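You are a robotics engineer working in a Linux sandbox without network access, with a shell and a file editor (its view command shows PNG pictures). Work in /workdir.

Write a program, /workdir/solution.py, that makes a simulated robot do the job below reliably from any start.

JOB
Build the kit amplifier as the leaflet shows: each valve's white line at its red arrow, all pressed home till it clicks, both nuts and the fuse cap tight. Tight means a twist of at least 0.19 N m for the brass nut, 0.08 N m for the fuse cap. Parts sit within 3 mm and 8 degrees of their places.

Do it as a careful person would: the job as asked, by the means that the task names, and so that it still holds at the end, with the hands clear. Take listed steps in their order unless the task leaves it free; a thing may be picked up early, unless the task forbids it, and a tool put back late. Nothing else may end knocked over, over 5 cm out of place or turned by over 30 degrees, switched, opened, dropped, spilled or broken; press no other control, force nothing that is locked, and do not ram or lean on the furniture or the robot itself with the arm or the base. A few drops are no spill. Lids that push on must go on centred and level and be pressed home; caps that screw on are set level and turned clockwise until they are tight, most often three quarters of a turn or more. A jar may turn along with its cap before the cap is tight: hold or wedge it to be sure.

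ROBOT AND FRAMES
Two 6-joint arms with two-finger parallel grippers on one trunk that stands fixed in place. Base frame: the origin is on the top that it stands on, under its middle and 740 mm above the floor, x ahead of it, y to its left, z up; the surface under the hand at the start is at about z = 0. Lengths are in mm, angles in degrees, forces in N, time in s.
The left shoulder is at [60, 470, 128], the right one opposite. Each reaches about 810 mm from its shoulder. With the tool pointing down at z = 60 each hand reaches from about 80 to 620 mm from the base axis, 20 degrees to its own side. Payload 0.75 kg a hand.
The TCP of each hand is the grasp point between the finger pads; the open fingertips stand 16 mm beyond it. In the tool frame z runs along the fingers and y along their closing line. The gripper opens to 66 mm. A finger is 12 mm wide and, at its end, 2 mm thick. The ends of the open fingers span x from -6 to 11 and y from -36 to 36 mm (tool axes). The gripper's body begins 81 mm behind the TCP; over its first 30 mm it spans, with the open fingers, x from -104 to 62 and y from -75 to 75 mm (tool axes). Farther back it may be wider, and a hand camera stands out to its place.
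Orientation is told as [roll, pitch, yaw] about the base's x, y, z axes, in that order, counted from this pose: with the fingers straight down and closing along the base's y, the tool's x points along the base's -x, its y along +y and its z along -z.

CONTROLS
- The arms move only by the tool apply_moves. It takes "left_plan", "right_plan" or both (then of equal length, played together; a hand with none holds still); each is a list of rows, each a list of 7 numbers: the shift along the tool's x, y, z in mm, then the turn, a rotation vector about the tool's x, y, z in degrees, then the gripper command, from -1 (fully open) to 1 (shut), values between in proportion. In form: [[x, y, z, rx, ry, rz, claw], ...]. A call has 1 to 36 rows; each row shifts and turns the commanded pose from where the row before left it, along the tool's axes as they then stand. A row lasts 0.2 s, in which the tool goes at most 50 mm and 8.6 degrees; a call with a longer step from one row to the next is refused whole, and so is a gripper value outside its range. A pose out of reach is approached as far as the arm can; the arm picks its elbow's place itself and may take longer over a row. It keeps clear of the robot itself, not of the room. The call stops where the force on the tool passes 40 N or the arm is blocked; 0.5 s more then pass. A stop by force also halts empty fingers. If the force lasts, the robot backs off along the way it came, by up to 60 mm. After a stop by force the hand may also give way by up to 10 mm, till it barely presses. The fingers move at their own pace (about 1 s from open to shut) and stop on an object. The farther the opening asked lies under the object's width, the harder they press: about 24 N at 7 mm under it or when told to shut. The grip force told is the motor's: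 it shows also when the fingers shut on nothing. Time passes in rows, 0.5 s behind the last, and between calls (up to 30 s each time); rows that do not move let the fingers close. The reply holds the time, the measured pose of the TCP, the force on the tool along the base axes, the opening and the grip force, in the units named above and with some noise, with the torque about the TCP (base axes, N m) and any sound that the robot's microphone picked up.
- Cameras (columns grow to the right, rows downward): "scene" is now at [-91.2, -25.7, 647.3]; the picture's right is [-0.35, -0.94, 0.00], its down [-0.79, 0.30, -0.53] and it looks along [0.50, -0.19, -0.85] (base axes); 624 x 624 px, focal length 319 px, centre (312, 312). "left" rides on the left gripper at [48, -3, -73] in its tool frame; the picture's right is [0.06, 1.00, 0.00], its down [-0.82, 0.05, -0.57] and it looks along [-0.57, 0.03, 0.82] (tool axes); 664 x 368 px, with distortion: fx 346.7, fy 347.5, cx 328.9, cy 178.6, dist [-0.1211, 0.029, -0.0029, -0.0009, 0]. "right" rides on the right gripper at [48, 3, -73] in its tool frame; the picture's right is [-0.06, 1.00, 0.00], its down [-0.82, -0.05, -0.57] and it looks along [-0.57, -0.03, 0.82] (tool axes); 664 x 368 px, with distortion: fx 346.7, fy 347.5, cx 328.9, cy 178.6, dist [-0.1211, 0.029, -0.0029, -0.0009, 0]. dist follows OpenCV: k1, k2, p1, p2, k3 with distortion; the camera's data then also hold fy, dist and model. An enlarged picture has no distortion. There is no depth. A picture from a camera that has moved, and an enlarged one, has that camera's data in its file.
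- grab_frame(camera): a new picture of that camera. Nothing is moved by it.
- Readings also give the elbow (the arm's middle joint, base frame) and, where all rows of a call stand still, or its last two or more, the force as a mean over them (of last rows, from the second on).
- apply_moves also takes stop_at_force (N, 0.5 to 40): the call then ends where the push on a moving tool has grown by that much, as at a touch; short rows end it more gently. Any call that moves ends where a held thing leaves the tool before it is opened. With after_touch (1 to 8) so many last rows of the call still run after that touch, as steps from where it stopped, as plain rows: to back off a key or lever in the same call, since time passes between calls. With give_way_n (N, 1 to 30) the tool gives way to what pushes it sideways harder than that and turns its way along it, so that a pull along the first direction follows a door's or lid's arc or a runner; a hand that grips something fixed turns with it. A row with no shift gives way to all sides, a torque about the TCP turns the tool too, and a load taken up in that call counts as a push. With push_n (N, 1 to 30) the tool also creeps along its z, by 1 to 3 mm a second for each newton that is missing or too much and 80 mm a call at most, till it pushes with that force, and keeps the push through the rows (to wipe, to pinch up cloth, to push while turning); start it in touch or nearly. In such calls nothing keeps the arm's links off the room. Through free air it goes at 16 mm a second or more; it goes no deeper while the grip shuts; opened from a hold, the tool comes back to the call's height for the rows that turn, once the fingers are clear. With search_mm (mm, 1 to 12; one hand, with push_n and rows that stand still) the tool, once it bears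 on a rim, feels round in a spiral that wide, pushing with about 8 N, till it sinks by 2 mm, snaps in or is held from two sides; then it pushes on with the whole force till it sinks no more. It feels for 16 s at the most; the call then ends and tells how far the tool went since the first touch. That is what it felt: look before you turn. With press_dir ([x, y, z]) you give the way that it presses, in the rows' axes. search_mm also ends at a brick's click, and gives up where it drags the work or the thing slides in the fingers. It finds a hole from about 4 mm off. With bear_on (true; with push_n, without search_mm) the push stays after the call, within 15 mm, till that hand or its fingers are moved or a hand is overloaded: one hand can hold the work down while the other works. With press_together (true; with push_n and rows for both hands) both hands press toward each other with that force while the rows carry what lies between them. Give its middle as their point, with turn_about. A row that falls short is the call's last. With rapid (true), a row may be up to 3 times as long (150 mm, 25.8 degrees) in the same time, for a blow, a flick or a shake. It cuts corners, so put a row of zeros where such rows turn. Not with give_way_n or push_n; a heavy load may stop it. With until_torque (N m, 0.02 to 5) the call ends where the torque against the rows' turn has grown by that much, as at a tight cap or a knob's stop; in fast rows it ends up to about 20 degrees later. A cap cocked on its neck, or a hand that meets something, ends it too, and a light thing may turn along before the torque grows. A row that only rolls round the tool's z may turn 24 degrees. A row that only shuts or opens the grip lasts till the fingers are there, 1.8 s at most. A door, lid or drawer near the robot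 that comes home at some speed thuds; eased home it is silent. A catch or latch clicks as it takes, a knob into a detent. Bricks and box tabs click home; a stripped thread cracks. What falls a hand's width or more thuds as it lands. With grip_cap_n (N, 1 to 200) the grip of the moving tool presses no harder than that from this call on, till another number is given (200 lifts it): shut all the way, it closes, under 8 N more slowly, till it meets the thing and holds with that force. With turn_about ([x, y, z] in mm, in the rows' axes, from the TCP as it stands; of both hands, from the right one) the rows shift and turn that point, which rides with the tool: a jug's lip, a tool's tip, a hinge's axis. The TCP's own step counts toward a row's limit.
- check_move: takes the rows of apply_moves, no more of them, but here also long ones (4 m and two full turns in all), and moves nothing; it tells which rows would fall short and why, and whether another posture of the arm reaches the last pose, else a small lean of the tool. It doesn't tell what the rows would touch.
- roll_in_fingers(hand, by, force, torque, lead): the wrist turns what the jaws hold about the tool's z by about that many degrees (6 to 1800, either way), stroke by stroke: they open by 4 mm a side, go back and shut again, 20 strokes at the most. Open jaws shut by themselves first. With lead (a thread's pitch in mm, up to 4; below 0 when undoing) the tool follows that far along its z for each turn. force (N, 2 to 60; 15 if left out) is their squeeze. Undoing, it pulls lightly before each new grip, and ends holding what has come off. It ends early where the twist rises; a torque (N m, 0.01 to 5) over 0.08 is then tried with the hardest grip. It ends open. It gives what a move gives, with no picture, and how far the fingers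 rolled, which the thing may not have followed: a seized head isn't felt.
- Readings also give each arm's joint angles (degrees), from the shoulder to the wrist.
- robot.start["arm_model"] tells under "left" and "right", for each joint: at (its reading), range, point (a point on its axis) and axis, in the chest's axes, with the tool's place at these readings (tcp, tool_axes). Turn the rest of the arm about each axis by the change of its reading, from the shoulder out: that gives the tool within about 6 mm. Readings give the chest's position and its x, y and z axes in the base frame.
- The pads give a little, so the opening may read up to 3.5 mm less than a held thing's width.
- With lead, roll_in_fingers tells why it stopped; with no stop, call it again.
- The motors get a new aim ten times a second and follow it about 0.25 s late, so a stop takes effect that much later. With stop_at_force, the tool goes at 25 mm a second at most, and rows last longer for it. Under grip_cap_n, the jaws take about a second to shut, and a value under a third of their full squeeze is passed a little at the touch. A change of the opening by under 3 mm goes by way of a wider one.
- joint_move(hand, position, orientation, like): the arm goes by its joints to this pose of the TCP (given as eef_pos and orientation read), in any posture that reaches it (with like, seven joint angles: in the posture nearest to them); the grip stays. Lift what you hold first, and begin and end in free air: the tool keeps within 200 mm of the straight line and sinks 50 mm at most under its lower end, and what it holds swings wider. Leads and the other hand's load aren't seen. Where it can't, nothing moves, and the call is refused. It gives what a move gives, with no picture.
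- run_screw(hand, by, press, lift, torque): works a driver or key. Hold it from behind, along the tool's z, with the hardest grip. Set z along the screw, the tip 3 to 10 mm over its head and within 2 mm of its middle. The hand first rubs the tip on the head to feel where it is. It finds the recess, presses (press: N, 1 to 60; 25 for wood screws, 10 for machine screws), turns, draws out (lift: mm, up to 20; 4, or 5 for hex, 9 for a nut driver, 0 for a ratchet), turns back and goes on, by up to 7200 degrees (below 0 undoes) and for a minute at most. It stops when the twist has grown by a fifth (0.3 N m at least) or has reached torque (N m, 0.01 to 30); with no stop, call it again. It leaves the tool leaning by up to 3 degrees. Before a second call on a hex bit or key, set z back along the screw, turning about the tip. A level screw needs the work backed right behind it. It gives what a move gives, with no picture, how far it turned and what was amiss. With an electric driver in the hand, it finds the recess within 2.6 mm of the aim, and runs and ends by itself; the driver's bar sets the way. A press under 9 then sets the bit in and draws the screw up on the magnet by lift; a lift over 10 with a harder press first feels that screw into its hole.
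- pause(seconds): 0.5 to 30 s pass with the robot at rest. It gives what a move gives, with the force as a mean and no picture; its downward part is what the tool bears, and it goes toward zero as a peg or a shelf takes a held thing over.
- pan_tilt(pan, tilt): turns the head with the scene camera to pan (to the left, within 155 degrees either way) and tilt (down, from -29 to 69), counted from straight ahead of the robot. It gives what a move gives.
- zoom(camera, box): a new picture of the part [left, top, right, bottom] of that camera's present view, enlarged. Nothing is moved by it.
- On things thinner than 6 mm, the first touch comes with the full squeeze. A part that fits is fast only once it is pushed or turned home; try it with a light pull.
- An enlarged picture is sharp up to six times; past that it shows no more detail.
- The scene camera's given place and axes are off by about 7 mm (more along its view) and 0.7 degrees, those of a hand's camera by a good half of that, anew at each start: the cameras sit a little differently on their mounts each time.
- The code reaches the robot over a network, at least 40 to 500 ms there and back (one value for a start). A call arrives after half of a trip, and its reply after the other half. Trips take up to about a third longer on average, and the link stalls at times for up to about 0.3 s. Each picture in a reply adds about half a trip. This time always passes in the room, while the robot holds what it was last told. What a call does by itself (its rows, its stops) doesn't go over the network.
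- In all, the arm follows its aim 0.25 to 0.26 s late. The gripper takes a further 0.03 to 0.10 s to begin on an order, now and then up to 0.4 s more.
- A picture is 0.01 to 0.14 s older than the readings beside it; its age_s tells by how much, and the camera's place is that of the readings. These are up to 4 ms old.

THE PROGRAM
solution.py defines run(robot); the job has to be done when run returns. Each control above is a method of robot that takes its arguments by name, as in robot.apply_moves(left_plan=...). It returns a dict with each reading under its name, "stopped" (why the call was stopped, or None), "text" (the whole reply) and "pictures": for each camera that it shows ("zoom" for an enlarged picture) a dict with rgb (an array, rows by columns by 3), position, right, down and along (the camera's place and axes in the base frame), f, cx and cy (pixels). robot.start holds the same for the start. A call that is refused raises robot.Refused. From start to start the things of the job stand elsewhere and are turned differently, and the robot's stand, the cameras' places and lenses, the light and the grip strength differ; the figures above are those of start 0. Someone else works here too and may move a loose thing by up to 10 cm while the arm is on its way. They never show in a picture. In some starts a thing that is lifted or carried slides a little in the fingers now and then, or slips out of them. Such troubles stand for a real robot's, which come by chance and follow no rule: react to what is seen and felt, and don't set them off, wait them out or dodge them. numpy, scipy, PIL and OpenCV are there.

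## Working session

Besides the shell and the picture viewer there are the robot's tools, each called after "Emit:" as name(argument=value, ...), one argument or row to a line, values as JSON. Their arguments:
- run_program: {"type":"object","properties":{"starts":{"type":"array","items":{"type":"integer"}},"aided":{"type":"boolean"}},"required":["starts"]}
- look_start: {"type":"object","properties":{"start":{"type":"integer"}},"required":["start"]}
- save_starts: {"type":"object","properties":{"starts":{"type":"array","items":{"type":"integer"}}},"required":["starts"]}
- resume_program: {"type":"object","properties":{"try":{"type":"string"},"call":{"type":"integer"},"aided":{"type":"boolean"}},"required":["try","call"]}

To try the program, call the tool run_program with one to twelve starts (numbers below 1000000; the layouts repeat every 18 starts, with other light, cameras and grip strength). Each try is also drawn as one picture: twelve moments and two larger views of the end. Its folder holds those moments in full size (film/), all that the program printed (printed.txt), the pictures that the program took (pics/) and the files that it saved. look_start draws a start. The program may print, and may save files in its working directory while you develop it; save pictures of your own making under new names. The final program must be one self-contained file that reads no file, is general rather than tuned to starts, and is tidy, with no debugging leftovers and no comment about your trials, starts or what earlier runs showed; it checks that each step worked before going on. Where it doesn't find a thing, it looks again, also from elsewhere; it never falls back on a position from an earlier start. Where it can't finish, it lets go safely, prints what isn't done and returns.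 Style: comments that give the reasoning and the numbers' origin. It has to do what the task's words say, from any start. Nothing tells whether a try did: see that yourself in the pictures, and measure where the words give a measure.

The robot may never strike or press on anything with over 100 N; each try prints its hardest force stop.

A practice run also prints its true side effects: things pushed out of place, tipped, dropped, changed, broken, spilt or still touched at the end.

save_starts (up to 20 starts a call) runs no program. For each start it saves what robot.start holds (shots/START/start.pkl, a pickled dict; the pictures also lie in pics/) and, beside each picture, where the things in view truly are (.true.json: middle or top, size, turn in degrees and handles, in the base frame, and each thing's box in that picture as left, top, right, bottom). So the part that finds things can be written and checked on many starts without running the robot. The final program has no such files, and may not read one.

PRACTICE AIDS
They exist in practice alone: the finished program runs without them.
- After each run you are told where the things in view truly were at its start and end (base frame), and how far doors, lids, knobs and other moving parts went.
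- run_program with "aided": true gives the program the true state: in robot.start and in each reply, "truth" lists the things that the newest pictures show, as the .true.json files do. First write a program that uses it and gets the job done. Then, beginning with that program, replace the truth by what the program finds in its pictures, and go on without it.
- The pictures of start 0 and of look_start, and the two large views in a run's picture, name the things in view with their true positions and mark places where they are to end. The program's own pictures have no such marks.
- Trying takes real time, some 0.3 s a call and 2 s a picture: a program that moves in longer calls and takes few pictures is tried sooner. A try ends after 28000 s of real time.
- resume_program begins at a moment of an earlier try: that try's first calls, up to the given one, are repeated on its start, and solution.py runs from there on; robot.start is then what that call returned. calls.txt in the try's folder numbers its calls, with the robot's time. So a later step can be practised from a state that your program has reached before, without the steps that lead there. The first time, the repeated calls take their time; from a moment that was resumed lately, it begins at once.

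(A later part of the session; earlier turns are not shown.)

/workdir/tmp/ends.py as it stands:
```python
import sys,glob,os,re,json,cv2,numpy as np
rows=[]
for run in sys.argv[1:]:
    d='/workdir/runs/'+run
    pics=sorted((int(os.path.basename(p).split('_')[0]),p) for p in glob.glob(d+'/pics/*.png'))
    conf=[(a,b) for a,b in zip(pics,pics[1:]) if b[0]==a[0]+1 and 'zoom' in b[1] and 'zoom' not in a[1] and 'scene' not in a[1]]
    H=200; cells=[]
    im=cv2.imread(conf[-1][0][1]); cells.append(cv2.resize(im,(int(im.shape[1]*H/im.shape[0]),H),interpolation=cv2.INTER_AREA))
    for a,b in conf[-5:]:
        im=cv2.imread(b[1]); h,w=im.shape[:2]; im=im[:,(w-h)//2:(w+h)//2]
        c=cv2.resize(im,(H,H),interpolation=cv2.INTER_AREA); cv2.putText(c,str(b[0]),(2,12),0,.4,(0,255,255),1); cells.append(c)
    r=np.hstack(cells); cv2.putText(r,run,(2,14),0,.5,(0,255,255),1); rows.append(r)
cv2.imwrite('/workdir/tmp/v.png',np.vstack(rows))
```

View /workdir/tmp/v1.png

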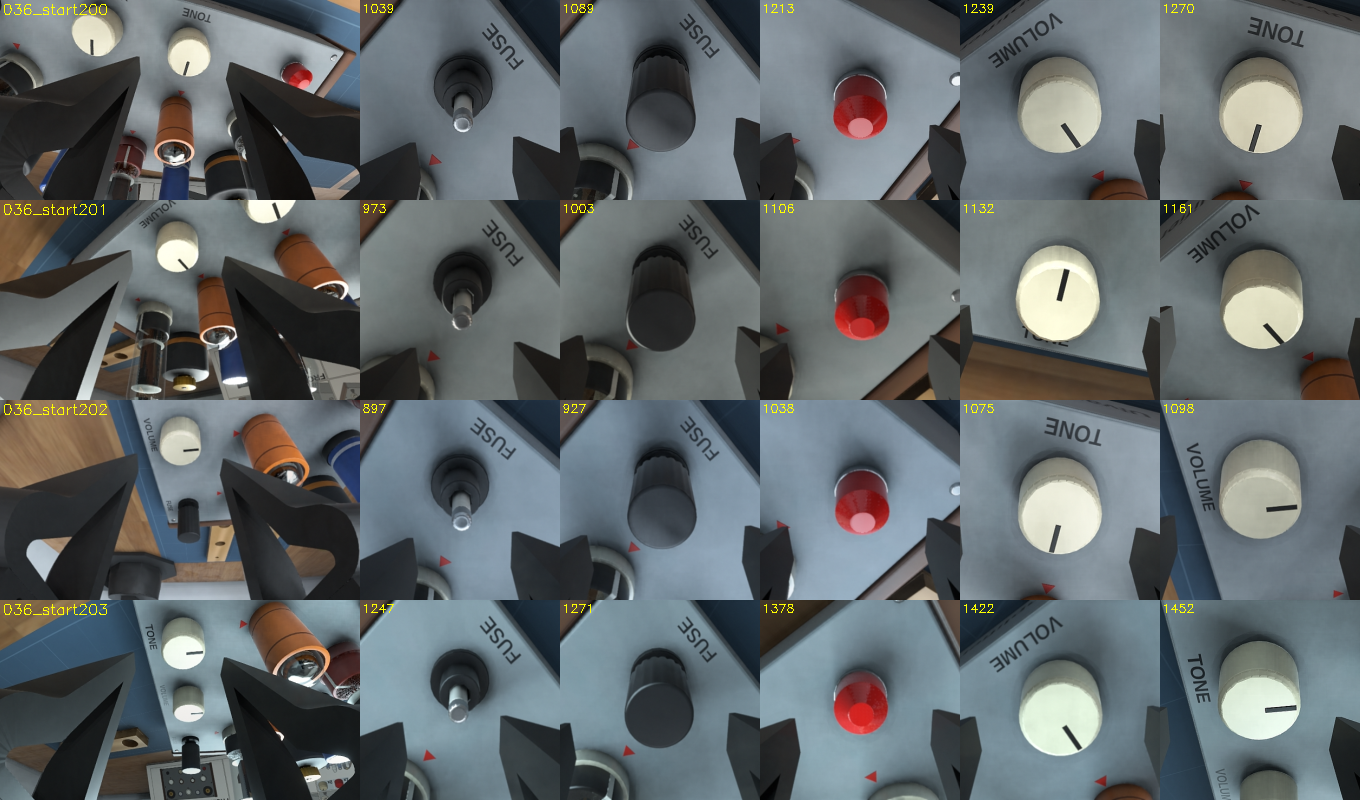

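View /workdir/tmp/v2.png

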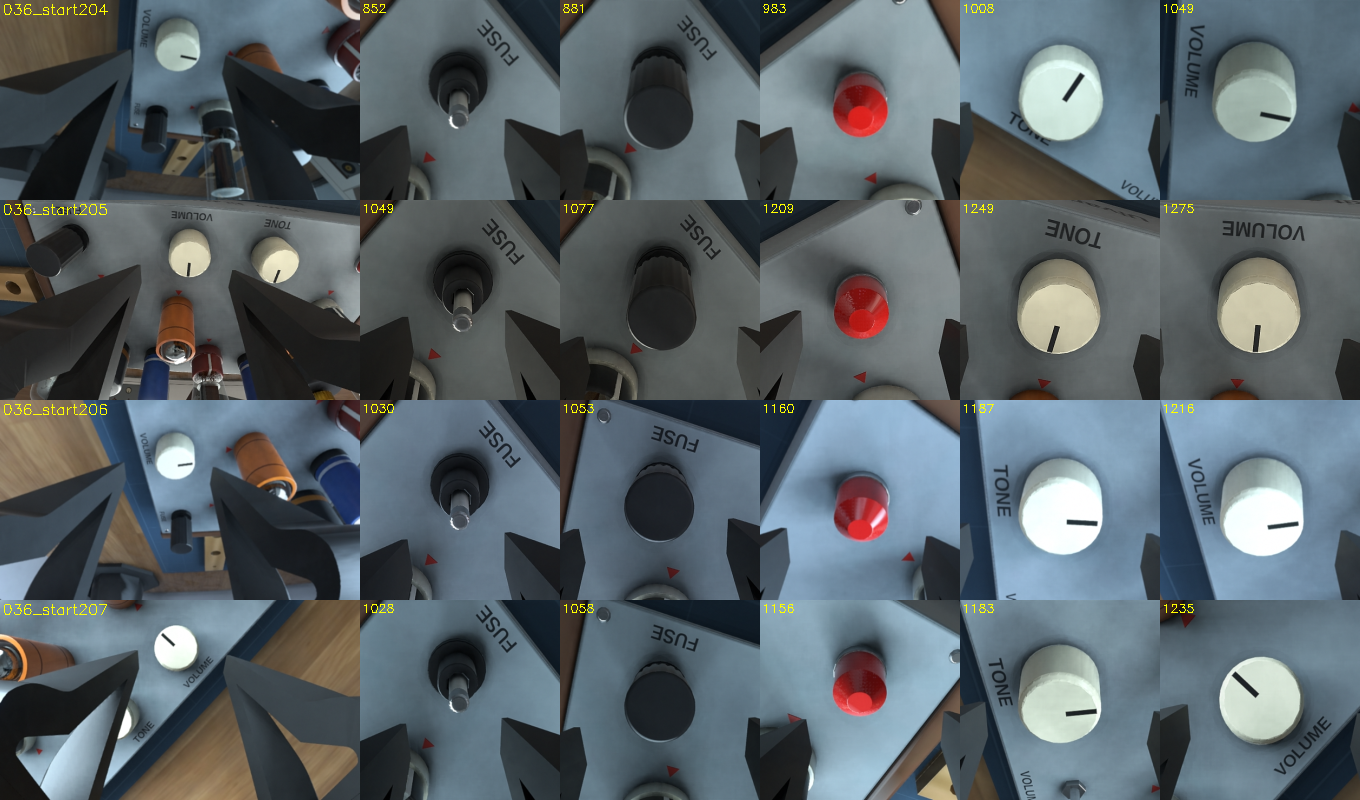

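```bash
cd /workdir && cmp solution.py tmp/clean_c17b.py && echo same
```

```text
same
```

Emit:
run_program(
  starts=[208,209,210,211,212,213,214,215],
)

```text
start 208: the program ran to its end; ended at 1698 s after 1318 calls; force stops 0; side effects: none; picture: runs/037_start208/film.png
truly, at the start (base frame, mm): amplifier chassis middle [285.0, -74.0, 54.0], turned -99.0 degrees; output transformer middle [370.0, 245.0, 22.0], turned 110.0 degrees; output transformer middle [298.0, 392.0, 22.0], turned 79.0 degrees; brass nut middle [113.0, 119.0, 7.0], turned -152.0 degrees; brass nut middle [4.0, 167.0, 7.0], turned 58.0 degrees; plug-in capacitor middle [203.0, 267.0, 29.0], turned -124.0 degrees; plug-in capacitor middle [509.0, 138.0, 29.0], turned 14.0 degrees; rectifier valve middle [345.0, -355.0, 57.0], turned -75.0 degrees; small valve middle [260.0, -289.0, 37.0], turned -110.0 degrees; small valve middle [105.0, -238.0, 29.0], turned -79.0 degrees; valve shield middle [89.0, -360.0, 24.0], turned -140.0 degrees; valve shield middle [298.0, -480.0, 24.0], turned -113.0 degrees; power valve middle [410.0, -309.0, 48.0], turned -6.0 degrees; power valve middle [457.0, -437.0, 48.0], turned 33.0 degrees; fuse cap middle [178.0, -389.0, 15.0], turned 78.0 degrees; pointer knob middle [395.0, 162.0, 10.0], turned 22.0 degrees
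truly, at the end (base frame, mm): amplifier chassis middle [285.0, -74.0, 54.0], turned -99.0 degrees; output transformer middle [325.0, -194.0, 72.0], turned 118.0 degrees; output transformer middle [360.0, 29.0, 72.0], turned -109.0 degrees; brass nut middle [325.0, -194.0, 100.0], turned -133.0 degrees; brass nut middle [360.0, 29.0, 100.0], turned -110.0 degrees; plug-in capacitor middle [338.0, -136.0, 81.0], turned -23.0 degrees; plug-in capacitor middle [355.0, -32.0, 81.0], turned -24.0 degrees; rectifier valve middle [341.0, -82.0, 102.0], turned -99.0 degrees; small valve middle [283.0, -38.0, 80.0], turned -100.0 degrees; small valve middle [272.0, -107.0, 80.0], turned -100.0 degrees; valve shield middle [272.0, -107.0, 74.0], turned -68.0 degrees; valve shield middle [283.0, -38.0, 74.0], turned -86.0 degrees; power valve middle [258.0, -171.0, 99.0], turned -99.0 degrees; power valve middle [289.0, 27.0, 99.0], turned -99.0 degrees; fuse cap middle [200.0, -177.0, 75.0], turned 49.0 degrees; pointer knob middle [215.0, -93.0, 63.0], turned -98.0 degrees
brass nut: the brass nut is not where it was seen
valve shield: no way is found to take it to its place

start 209: the program ran to its end; ended at 1437 s after 884 calls; force stops 0; side effects: none; picture: runs/037_start209/film.png
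truly, at the start (base frame, mm): amplifier chassis middle [211.0, -126.0, 54.0], turned 86.0 degrees; output transformer middle [409.0, 33.0, 22.0], turned -64.0 degrees; output transformer middle [393.0, 125.0, 22.0], turned -128.0 degrees; fuse middle [310.0, -471.0, 20.0], turned -90.0 degrees; brass nut middle [70.0, 78.0, 7.0], turned 91.0 degrees; brass nut middle [118.0, 84.0, 7.0], turned 149.0 degrees; plug-in capacitor middle [113.0, 230.0, 29.0], turned 74.0 degrees; plug-in capacitor middle [334.0, 303.0, 29.0], turned 43.0 degrees; rectifier valve middle [395.0, -405.0, 57.0], turned -75.0 degrees; small valve middle [253.0, -333.0, 29.0], turned 68.0 degrees; small valve middle [349.0, -447.0, 10.0], turned -161.0 degrees; valve shield middle [366.0, -200.0, 24.0], turned -133.0 degrees; valve shield middle [433.0, -238.0, 24.0], turned -70.0 degrees; power valve middle [395.0, -339.0, 53.0], turned -65.0 degrees; power valve middle [565.0, -407.0, 48.0], turned -93.0 degrees; fuse cap middle [135.0, -575.0, 15.0], turned 28.0 degrees
truly, at the end (base frame, mm): amplifier chassis middle [211.0, -126.0, 54.0], turned 86.0 degrees; output transformer middle [145.0, -234.0, 72.0], turned -54.0 degrees; output transformer middle [162.0, -9.0, 72.0], turned 138.0 degrees; fuse middle [310.0, -471.0, 20.0], turned -90.0 degrees; brass nut middle [145.0, -234.0, 100.0], turned -51.0 degrees; brass nut middle [162.0, -9.0, 100.0], turned 97.0 degrees; plug-in capacitor middle [146.0, -173.0, 80.0], turned 39.0 degrees; plug-in capacitor middle [153.0, -67.0, 80.0], turned 55.0 degrees; rectifier valve middle [155.0, -122.0, 102.0], turned 86.0 degrees; small valve middle [222.0, -91.0, 80.0], turned 87.0 degrees; small valve middle [344.0, -449.0, 11.0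], turned 5.0 degrees; valve shield middle [366.0, -200.0, 24.0], turned -133.0 degrees; valve shield middle [433.0, -238.0, 24.0], turned -70.0 degrees; power valve middle [395.0, -339.0, 53.0], turned -65.0 degrees; power valve middle [565.0, -407.0, 48.0], turned -93.0 degrees; fuse cap middle [135.0, -575.0, 15.0], turned 28.0 degrees
capacitor: the capacitor stands askew
rectifier valve: stopped in row 8 (right hand): the held thing left the tool; the commanded pose is now the measured one
rectifier valve: the rectifier valve is not where it was seen
small valve: no way is found to take it to its place
small valve: the small valve is not where it was seen
small valve: the small valve is not where it was seen
small valve: the small valve is not where it was seen
small valve: the small valve is not where it was seen
small valve: the small valve is not where it was seen
small valve: the small valve is not where it was seen
small valve: the small valve is not where it was seen
small valve: the small valve is not where it was seen
small valve: the small valve is not where it was seen
small valve: the small valve is not where it was seen
small valve: the small valve is not where it was seen
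Not done: small valve
Not done: valve shield
Not done: power valve
Not done: fuse
Not done: fuse cap
Not done: lamp lens
Not done: pointer knob

start 210: the program ran to its end; ended at 2017 s after 1291 calls; force stops 0; side effects: none; picture: runs/037_start210/film.png
truly, at the start (base frame, mm): amplifier chassis middle [219.0, -170.0, 54.0], turned -178.0 degrees; output transformer middle [406.0, 74.0, 22.0], turned -143.0 degrees; output transformer middle [332.0, 302.0, 22.0], turned -27.0 degrees; brass nut middle [193.0, 79.0, 7.0], turned 59.0 degrees; brass nut middle [91.0, 201.0, 7.0], turned -21.0 degrees; plug-in capacitor middle [387.0, -31.0, 29.0], turned 77.0 degrees; plug-in capacitor middle [108.0, 252.0, 29.0], turned -77.0 degrees; rectifier valve middle [483.0, -382.0, 18.0], turned -71.0 degrees; small valve middle [416.0, -252.0, 29.0], turned -166.0 degrees; small valve middle [310.0, -405.0, 37.0], turned -60.0 degrees; valve shield middle [320.0, 9.0, 24.0], turned -107.0 degrees; valve shield middle [179.0, -354.0, 24.0], turned 52.0 degrees; power valve middle [493.0, -330.0, 15.0], turned -92.0 degrees; power valve middle [435.0, -478.0, 48.0], turned -117.0 degrees; fuse cap middle [179.0, -445.0, 15.0], turned 178.0 degrees; pointer knob middle [399.0, 258.0, 10.0], turned -166.0 degrees
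truly, at the end (base frame, mm): amplifier chassis middle [218.0, -170.0, 54.0], turned -178.0 degrees; output transformer middle [334.0, -222.0, 72.0], turned 129.0 degrees; output transformer middle [108.0, -232.0, 72.0], turned 122.0 degrees; brass nut middle [334.0, -223.0, 100.0], turned 138.0 degrees; brass nut middle [108.0, -233.0, 100.0], turned 132.0 degrees; plug-in capacitor middle [274.0, -229.0, 80.0], turned -140.0 degrees; plug-in capacitor middle [168.0, -234.0, 80.0], turned 123.0 degrees; rectifier valve middle [221.0, -226.0, 102.0], turned -177.0 degrees; small valve middle [253.0, -160.0, 80.0], turned -179.0 degrees; small valve middle [183.0, -163.0, 80.0], turned -178.0 degrees; valve shield middle [253.0, -160.0, 74.0], turned 74.0 degrees; valve shield middle [183.0, -163.0, 74.0], turned 33.0 degrees; power valve middle [318.0, -154.0, 99.0], turned -178.0 degrees; power valve middle [118.0, -162.0, 99.0], turned -177.0 degrees; fuse cap middle [101.0, -107.0, 75.0], turned -150.0 degrees; pointer knob middle [186.0, -105.0, 63.0], turned -178.0 degrees
capacitor: the capacitor stands askew
rectifier valve: the fingers do not hold the rectifier valve

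start 211: the program ran to its end; ended at 1868 s after 1164 calls; force stops 0; side effects: none; picture: runs/037_start211/film.png
truly, at the start (base frame, mm): amplifier chassis middle [297.0, -33.0, 54.0], turned -87.0 degrees; output transformer middle [445.0, 49.0, 22.0], turned -88.0 degrees; output transformer middle [263.0, 360.0, 22.0], turned 131.0 degrees; fuse middle [310.0, -371.0, 20.0], turned -90.0 degrees; brass nut middle [217.0, 182.0, 7.0], turned 82.0 degrees; brass nut middle [21.0, 191.0, 7.0], turned 67.0 degrees; plug-in capacitor middle [99.0, 13.0, 29.0], turned 29.0 degrees; plug-in capacitor middle [392.0, 246.0, 29.0], turned 142.0 degrees; rectifier valve middle [475.0, -280.0, 51.0], turned 38.0 degrees; small valve middle [310.0, -239.0, 37.0], turned -110.0 degrees; small valve middle [235.0, -317.0, 29.0], turned 117.0 degrees; valve shield middle [84.0, -205.0, 24.0], turned 20.0 degrees; valve shield middle [148.0, -119.0, 24.0], turned -60.0 degrees; power valve middle [457.0, -192.0, 48.0], turned -70.0 degrees; power valve middle [536.0, -384.0, 48.0], turned 126.0 degrees; fuse cap middle [256.0, -397.0, 15.0], turned -94.0 degrees
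truly, at the end (base frame, mm): amplifier chassis middle [297.0, -33.0, 54.0], turned -87.0 degrees; output transformer middle [361.0, -142.0, 72.0], turned 176.0 degrees; output transformer middle [350.0, 82.0, 72.0], turned 23.0 degrees; brass nut middle [350.0, 83.0, 100.0], turned -66.0 degrees; brass nut middle [361.0, -143.0, 100.0], turned 152.0 degrees; plug-in capacitor middle [362.0, -83.0, 80.0], turned 21.0 degrees; plug-in capacitor middle [356.0, 23.0, 80.0], turned 23.0 degrees; rectifier valve middle [353.0, -30.0, 102.0], turned -87.0 degrees; small valve middle [291.0, -68.0, 80.0], turned -88.0 degrees; small valve middle [287.0, 2.0, 80.0], turned -87.0 degrees; valve shield middle [291.0, -68.0, 74.0], turned -67.0 degrees; valve shield middle [287.0, 2.0, 74.0], turned 93.0 degrees; power valve middle [290.0, -133.0, 99.0], turned -87.0 degrees; power valve middle [280.0, 66.0, 99.0], turned -88.0 degrees; fuse cap middle [235.0, -151.0, 75.0], turned -130.0 degrees; pointer knob middle [230.0, -6.0, 63.0], turned -87.0 degrees
capacitor: the capacitor stands askew
rectifier valve: the fingers do not hold the rectifier valve
fuse: the fuse is not where it was seen
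fuse: the fuse is not where it was seen

start 212: the program ran to its end; ended at 1875 s after 1075 calls; force stops 0; side effects: none; picture: runs/037_start212/film.png
truly, at the start (base frame, mm): amplifier chassis middle [310.0, -70.0, 54.0], turned -90.0 degrees; output transformer middle [123.0, -109.0, 22.0], turned 43.0 degrees; output transformer middle [414.0, 222.0, 22.0], turned -45.0 degrees; brass nut middle [109.0, -19.0, 7.0], turned 168.0 degrees; brass nut middle [186.0, 162.0, 7.0], turned -63.0 degrees; plug-in capacitor middle [120.0, 116.0, 29.0], turned -69.0 degrees; plug-in capacitor middle [92.0, 175.0, 29.0], turned -84.0 degrees; rectifier valve middle [546.0, -289.0, 51.0], turned 102.0 degrees; small valve middle [310.0, -289.0, 37.0], turned -110.0 degrees; small valve middle [310.0, -355.0, 37.0], turned -60.0 degrees; valve shield middle [230.0, -522.0, 24.0], turned -7.0 degrees; valve shield middle [168.0, -329.0, 24.0], turned -151.0 degrees; power valve middle [359.0, -272.0, 48.0], turned -117.0 degrees; power valve middle [466.0, -480.0, 48.0], turned 115.0 degrees; fuse cap middle [173.0, -413.0, 15.0], turned 48.0 degrees; pointer knob middle [212.0, 231.0, 10.0], turned -84.0 degrees
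truly, at the end (base frame, mm): amplifier chassis middle [310.0, -70.0, 54.0], turned -90.0 degrees; output transformer middle [368.0, -182.0, 72.0], turned 128.0 degrees; output transformer middle [369.0, 43.0, 72.0], turned -104.0 degrees; brass nut middle [368.0, -183.0, 100.0], turned -82.0 degrees; brass nut middle [368.0, 43.0, 100.0], turned 120.0 degrees; plug-in capacitor middle [372.0, -123.0, 80.0], turned -30.0 degrees; plug-in capacitor middle [372.0, -17.0, 80.0], turned 17.0 degrees; rectifier valve middle [366.0, -70.0, 102.0], turned -89.0 degrees; small valve middle [302.0, -35.0, 80.0], turned -90.0 degrees; small valve middle [302.0, -105.0, 80.0], turned -90.0 degrees; valve shield middle [302.0, -35.0, 74.0], turned -83.0 degrees; valve shield middle [302.0, -105.0, 74.0], turned -20.0 degrees; power valve middle [298.0, -170.0, 99.0], turned -90.0 degrees; power valve middle [298.0, 30.0, 99.0], turned -90.0 degrees; fuse cap middle [242.0, -185.0, 75.0], turned 124.0 degrees; pointer knob middle [244.0, -40.0, 63.0], turned -90.0 degrees
capacitor: the capacitor stands askew
capacitor: the capacitor stands askew
capacitor: the capacitor stands askew
lamp lens: no way is found to take it to its place

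start 213: the program ran to its end; ended at 2256 s after 1289 calls; force stops 0; side effects: none; picture: runs/037_start213/film.png
truly, at the start (base frame, mm): amplifier chassis middle [320.0, -4.0, 54.0], turned -90.0 degrees; output transformer middle [136.0, 78.0, 22.0], turned 140.0 degrees; output transformer middle [426.0, 244.0, 22.0], turned 45.0 degrees; fuse middle [310.0, -371.0, 20.0], turned -90.0 degrees; brass nut middle [220.0, 204.0, 7.0], turned -95.0 degrees; brass nut middle [81.0, 251.0, 7.0], turned -87.0 degrees; plug-in capacitor middle [462.0, -69.0, 29.0], turned -168.0 degrees; plug-in capacitor middle [57.0, 304.0, 29.0], turned -31.0 degrees; rectifier valve middle [481.0, -298.0, 18.0], turned 95.0 degrees; small valve middle [164.0, -138.0, 29.0], turned 64.0 degrees; small valve middle [256.0, -378.0, 11.0], turned 102.0 degrees; valve shield middle [236.0, -414.0, 24.0], turned -140.0 degrees; valve shield middle [122.0, -209.0, 24.0], turned 18.0 degrees; power valve middle [395.0, -239.0, 53.0], turned -65.0 degrees; power valve middle [446.0, -420.0, 48.0], turned -164.0 degrees; fuse cap middle [44.0, -314.0, 15.0], turned -151.0 degrees
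truly, at the end (base frame, mm): amplifier chassis middle [320.0, -4.0, 54.0], turned -90.0 degrees; output transformer middle [379.0, -116.0, 72.0], turned -105.0 degrees; output transformer middle [377.0, 109.0, 72.0], turned 9.0 degrees; brass nut middle [377.0, 110.0, 100.0], turned -79.0 degrees; brass nut middle [378.0, -116.0, 100.0], turned -6.0 degrees; plug-in capacitor middle [381.0, 50.0, 80.0], turned 139.0 degrees; plug-in capacitor middle [382.0, -57.0, 80.0], turned 111.0 degrees; rectifier valve middle [376.0, -3.0, 102.0], turned -90.0 degrees; small valve middle [312.0, -39.0, 80.0], turned -91.0 degrees; small valve middle [311.0, 31.0, 80.0], turned -90.0 degrees; valve shield middle [311.0, 31.0, 74.0], turned 35.0 degrees; valve shield middle [312.0, -39.0, 74.0], turned 89.0 degrees; power valve middle [308.0, -104.0, 99.0], turned -91.0 degrees; power valve middle [307.0, 96.0, 99.0], turned -89.0 degrees; fuse cap middle [252.0, -119.0, 75.0], turned -41.0 degrees; pointer knob middle [253.0, 26.0, 63.0], turned -90.0 degrees
capacitor: stopped in row 8 (left hand): the held thing left the tool; the commanded pose is now the measured one
capacitor: the capacitor stands askew
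capacitor: the capacitor is not where it was seen
pointer knob: the pointer knob is not where it was seen

start 214: the program ran to its end; ended at 2276 s after 1184 calls; force stops 0; side effects: none; picture: runs/037_start214/film.png
truly, at the start (base frame, mm): amplifier chassis middle [259.0, -37.0, 54.0], turned -2.0 degrees; output transformer middle [290.0, 350.0, 22.0], turned -149.0 degrees; output transformer middle [97.0, 230.0, 22.0], turned 165.0 degrees; fuse middle [310.0, -371.0, 20.0], turned -90.0 degrees; brass nut middle [244.0, 114.0, 7.0], turned -109.0 degrees; brass nut middle [202.0, 181.0, 7.0], turned -61.0 degrees; plug-in capacitor middle [435.0, 165.0, 29.0], turned -17.0 degrees; plug-in capacitor middle [363.0, 416.0, 29.0], turned -169.0 degrees; rectifier valve middle [395.0, -305.0, 57.0], turned -75.0 degrees; small valve middle [194.0, -223.0, 29.0], turned -49.0 degrees; small valve middle [286.0, -180.0, 29.0], turned 83.0 degrees; valve shield middle [87.0, -288.0, 24.0], turned -125.0 degrees; valve shield middle [206.0, -497.0, 24.0], turned 7.0 degrees; power valve middle [352.0, -181.0, 48.0], turned -24.0 degrees; power valve middle [474.0, -355.0, 48.0], turned -24.0 degrees; fuse cap middle [273.0, -453.0, 15.0], turned 178.0 degrees
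truly, at the end (base frame, mm): amplifier chassis middle [259.0, -38.0, 54.0], turned -2.0 degrees; output transformer middle [375.0, 16.0, 72.0], turned 15.0 degrees; output transformer middle [149.0, 24.0, 72.0], turned 114.0 degrees; brass nut middle [149.0, 25.0, 100.0], turned 168.0 degrees; brass nut middle [374.0, 16.0, 100.0], turned -101.0 degrees; plug-in capacitor middle [209.0, 27.0, 80.0], turned -119.0 degrees; plug-in capacitor middle [314.0, 22.0, 80.0], turned 58.0 degrees; rectifier valve middle [261.0, 18.0, 102.0], turned -2.0 degrees; small valve middle [294.0, -47.0, 80.0], turned -4.0 degrees; small valve middle [224.0, -44.0, 80.0], turned -1.0 degrees; valve shield middle [294.0, -47.0, 74.0], turned 178.0 degrees; valve shield middle [224.0, -44.0, 74.0], turned 23.0 degrees; power valve middle [159.0, -46.0, 99.0], turned -2.0 degrees; power valve middle [359.0, -54.0, 99.0], turned -4.0 degrees; fuse cap middle [371.0, -110.0, 75.0], turned -114.0 degrees; pointer knob middle [287.0, -105.0, 63.0], turned -2.0 degrees

start 215: the program ran to its end; ended at 1817 s after 1210 calls; force stops 0; side effects: none; picture: runs/037_start215/film.png
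truly, at the start (base frame, mm): amplifier chassis middle [296.0, -80.0, 54.0], turned 5.0 degrees; output transformer middle [257.0, 123.0, 22.0], turned 92.0 degrees; output transformer middle [419.0, 107.0, 22.0], turned 138.0 degrees; fuse middle [310.0, -371.0, 20.0], turned -90.0 degrees; brass nut middle [113.0, 83.0, 7.0], turned 107.0 degrees; brass nut middle [190.0, 72.0, 7.0], turned -51.0 degrees; plug-in capacitor middle [245.0, 291.0, 29.0], turned -62.0 degrees; plug-in capacitor middle [330.0, 79.0, 29.0], turned -63.0 degrees; rectifier valve middle [434.0, -306.0, 51.0], turned 174.0 degrees; small valve middle [310.0, -239.0, 37.0], turned -110.0 degrees; small valve middle [310.0, -305.0, 37.0], turned -60.0 degrees; valve shield middle [167.0, -271.0, 24.0], turned -62.0 degrees; valve shield middle [259.0, -277.0, 24.0], turned 79.0 degrees; power valve middle [493.0, -343.0, 48.0], turned 7.0 degrees; power valve middle [355.0, -394.0, 48.0], turned 103.0 degrees; fuse cap middle [259.0, -410.0, 15.0], turned -80.0 degrees
truly, at the end (base frame, mm): amplifier chassis middle [296.0, -80.0, 54.0], turned 5.0 degrees; output transformer middle [403.0, -13.0, 72.0], turned 97.0 degrees; output transformer middle [178.0, -34.0, 72.0], turned -175.0 degrees; brass nut middle [178.0, -33.0, 100.0], turned 34.0 degrees; brass nut middle [403.0, -12.0, 100.0], turned -64.0 degrees; plug-in capacitor middle [237.0, -23.0, 80.0], turned -108.0 degrees; plug-in capacitor middle [344.0, -15.0, 81.0], turned -66.0 degrees; rectifier valve middle [291.0, -25.0, 102.0], turned 6.0 degrees; small valve middle [332.0, -85.0, 80.0], turned 5.0 degrees; small valve middle [262.0, -92.0, 80.0], turned 7.0 degrees; valve shield middle [332.0, -85.0, 74.0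], turned 164.0 degrees; valve shield middle [262.0, -92.0, 74.0], turned 155.0 degrees; power valve middle [397.0, -83.0, 99.0], turned 6.0 degrees; power valve middle [198.0, -102.0, 99.0], turned 6.0 degrees; fuse cap middle [417.0, -137.0, 75.0], turned 146.0 degrees; pointer knob middle [272.0, -149.0, 63.0], turned 5.0 degrees
capacitor: the capacitor stands askew
```

```bash
cd /workdir; python3 tmp/ends.py 037_start2{08,10,11,12} && cp tmp/v.png tmp/v1.png && python3 tmp/ends.py 037_start21{3,4,5} && cp tmp/v.png tmp/v2.png; ls runs/037_start209/pics/*.png | sed 's/.*\///' | sort -n | tail -190 | tr '\n' ' ' | sed 's/.png//g'
```

```text
628_scene 629_zoom 630_zoom 631_zoom 632_zoom 633_zoom 634_zoom 635_zoom 636_zoom 637_zoom 639_zoom 640_right 647_zoom 649_zoom 655_zoom 663_zoom 666_zoom 672_zoom 679_zoom 680_zoom 682_zoom 684_zoom 685_right 719_right 720_zoom 722_zoom 730_zoom 731_zoom 733_zoom 735_zoom 737_zoom 739_zoom 740_right 747_right 748_zoom 750_scene 751_zoom 752_zoom 753_zoom 754_zoom 755_zoom 756_zoom 757_zoom 758_zoom 759_zoom 761_right 763_zoom 764_right 766_zoom 767_right 768_right 770_scene 771_zoom 772_zoom 773_zoom 774_zoom 775_zoom 776_zoom 777_zoom 778_zoom 779_zoom 781_right 783_zoom 784_right 786_zoom 787_right 788_right 790_scene 791_zoom 792_zoom 793_zoom 794_zoom 795_zoom 796_zoom 797_zoom 798_zoom 799_zoom 801_zoom 802_right 803_right 805_scene 806_zoom 807_zoom 808_zoom 809_zoom 810_zoom 811_zoom 812_zoom 813_zoom 814_zoom 816_right 818_zoom 819_right 820_right 822_scene 823_zoom 824_zoom 825_zoom 826_zoom 827_zoom 828_zoom 829_zoom 830_zoom 831_zoom 833_right 835_zoom 836_right 837_right 839_scene 840_zoom 841_zoom 842_zoom 843_zoom 844_zoom 845_zoom 846_zoom 847_zoom 848_zoom 850_right 852_zoom 853_right 854_right 856_scene 857_zoom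 858_zoom 859_zoom 860_zoom 861_zoom 862_zoom 863_zoom 864_zoom 865_zoom 867_right 869_zoom 870_right 871_right 873_scene 874_zoom 875_zoom 876_zoom 877_zoom 878_zoom 879_zoom 880_zoom 881_zoom 882_zoom 884_right 886_zoom 887_right 888_right 890_scene 891_zoom 892_zoom 893_zoom 894_zoom 895_zoom 896_zoom 897_zoom 898_zoom 899_zoom 901_zoom 902_left 903_left 905_scene 906_zoom 907_zoom 908_zoom 909_zoom 910_zoom 911_zoom 912_zoom 913_zoom 914_zoom 916_zoom 917_left 918_left 920_scene 921_zoom 922_zoom 923_zoom 924_zoom 925_zoom 926_zoom 927_zoom 928_zoom 929_zoom 931_right 933_zoom 934_right 935_right 
```

View /workdir/tmp/v1.png

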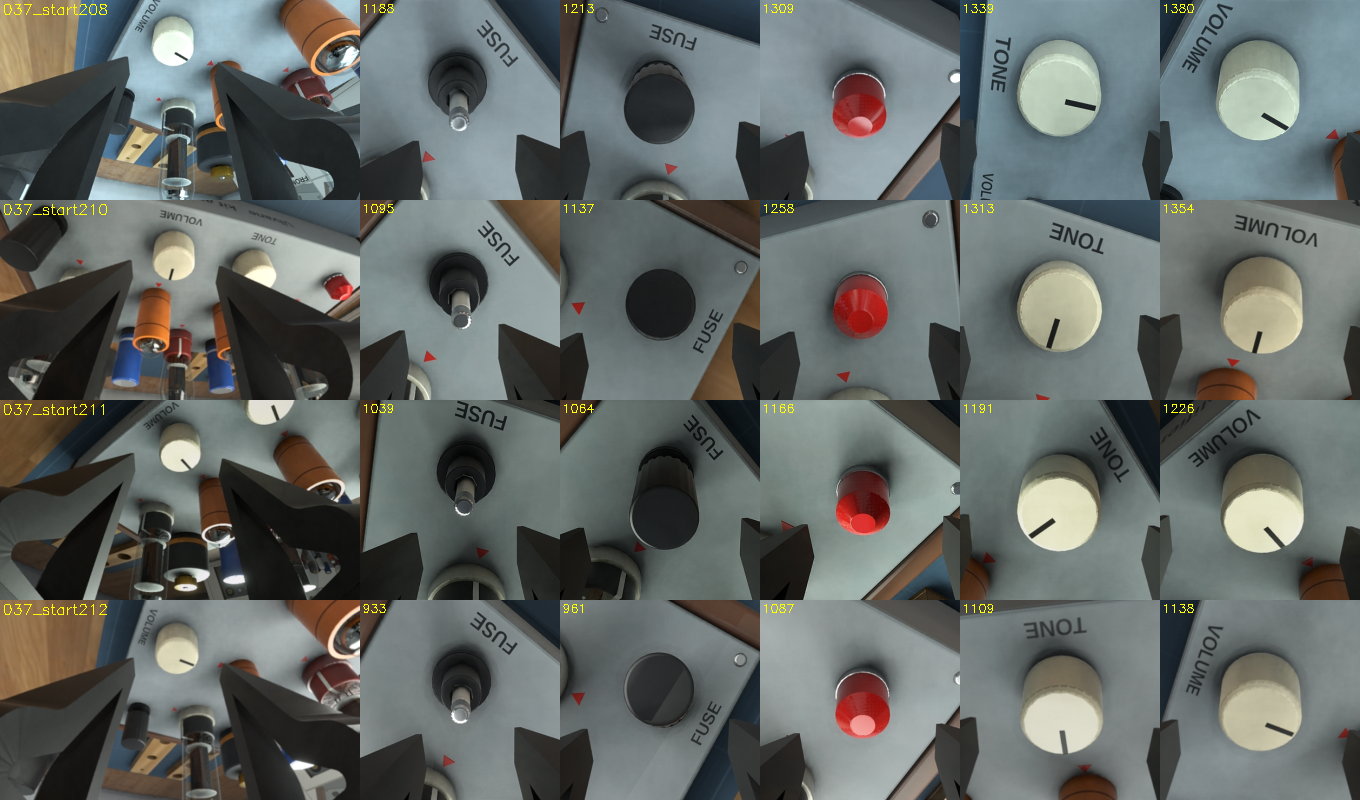

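View /workdir/tmp/v2.png

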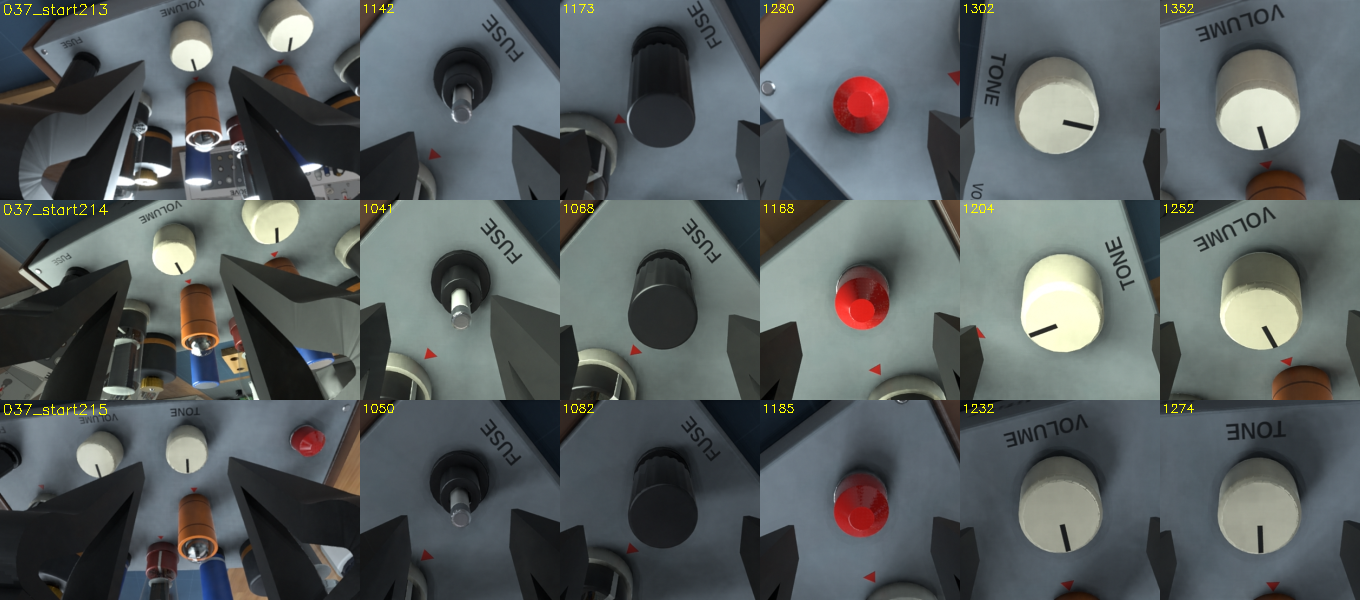

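```bash
cd /workdir && cat > tmp/sheet.py <<'EOF'
import sys,glob,cv2,numpy as np,os
d='/workdir/runs/'+sys.argv[1]; W=int(os.environ.get('W',440)); H=int(W*368/664); C=int(os.environ.get('COLS',3)); cells=[]
for n in sys.argv[2:]:
    p=glob.glob(d+'/pics/%03d_*.png'%int(n))[0]; im=cv2.imread(p); s=min(W/im.shape[1],H/im.shape[0])
    im=cv2.resize(im,None,fx=s,fy=s,interpolation=cv2.INTER_AREA); c=np.zeros((H,W,3),np.uint8); c[:min(H,im.shape[0]),:min(W,im.shape[1])]=im[:H,:W]
    cv2.putText(c,os.path.basename(p)[:-4],(2,14),0,.5,(0,255,255),1); cells.append(c)
while len(cells)%C: cells.append(np.zeros((H,W,3),np.uint8))
cv2.imwrite('/workdir/tmp/v.png',np.vstack([np.hstack(cells[i:i+C]) for i in range(0,len(cells),C)]))
EOF
python3 tmp/sheet.py 037_start209 722 730 731 733 735 737 739 748 761 763 764 766 767 768 781
```

```text
(no output)
```

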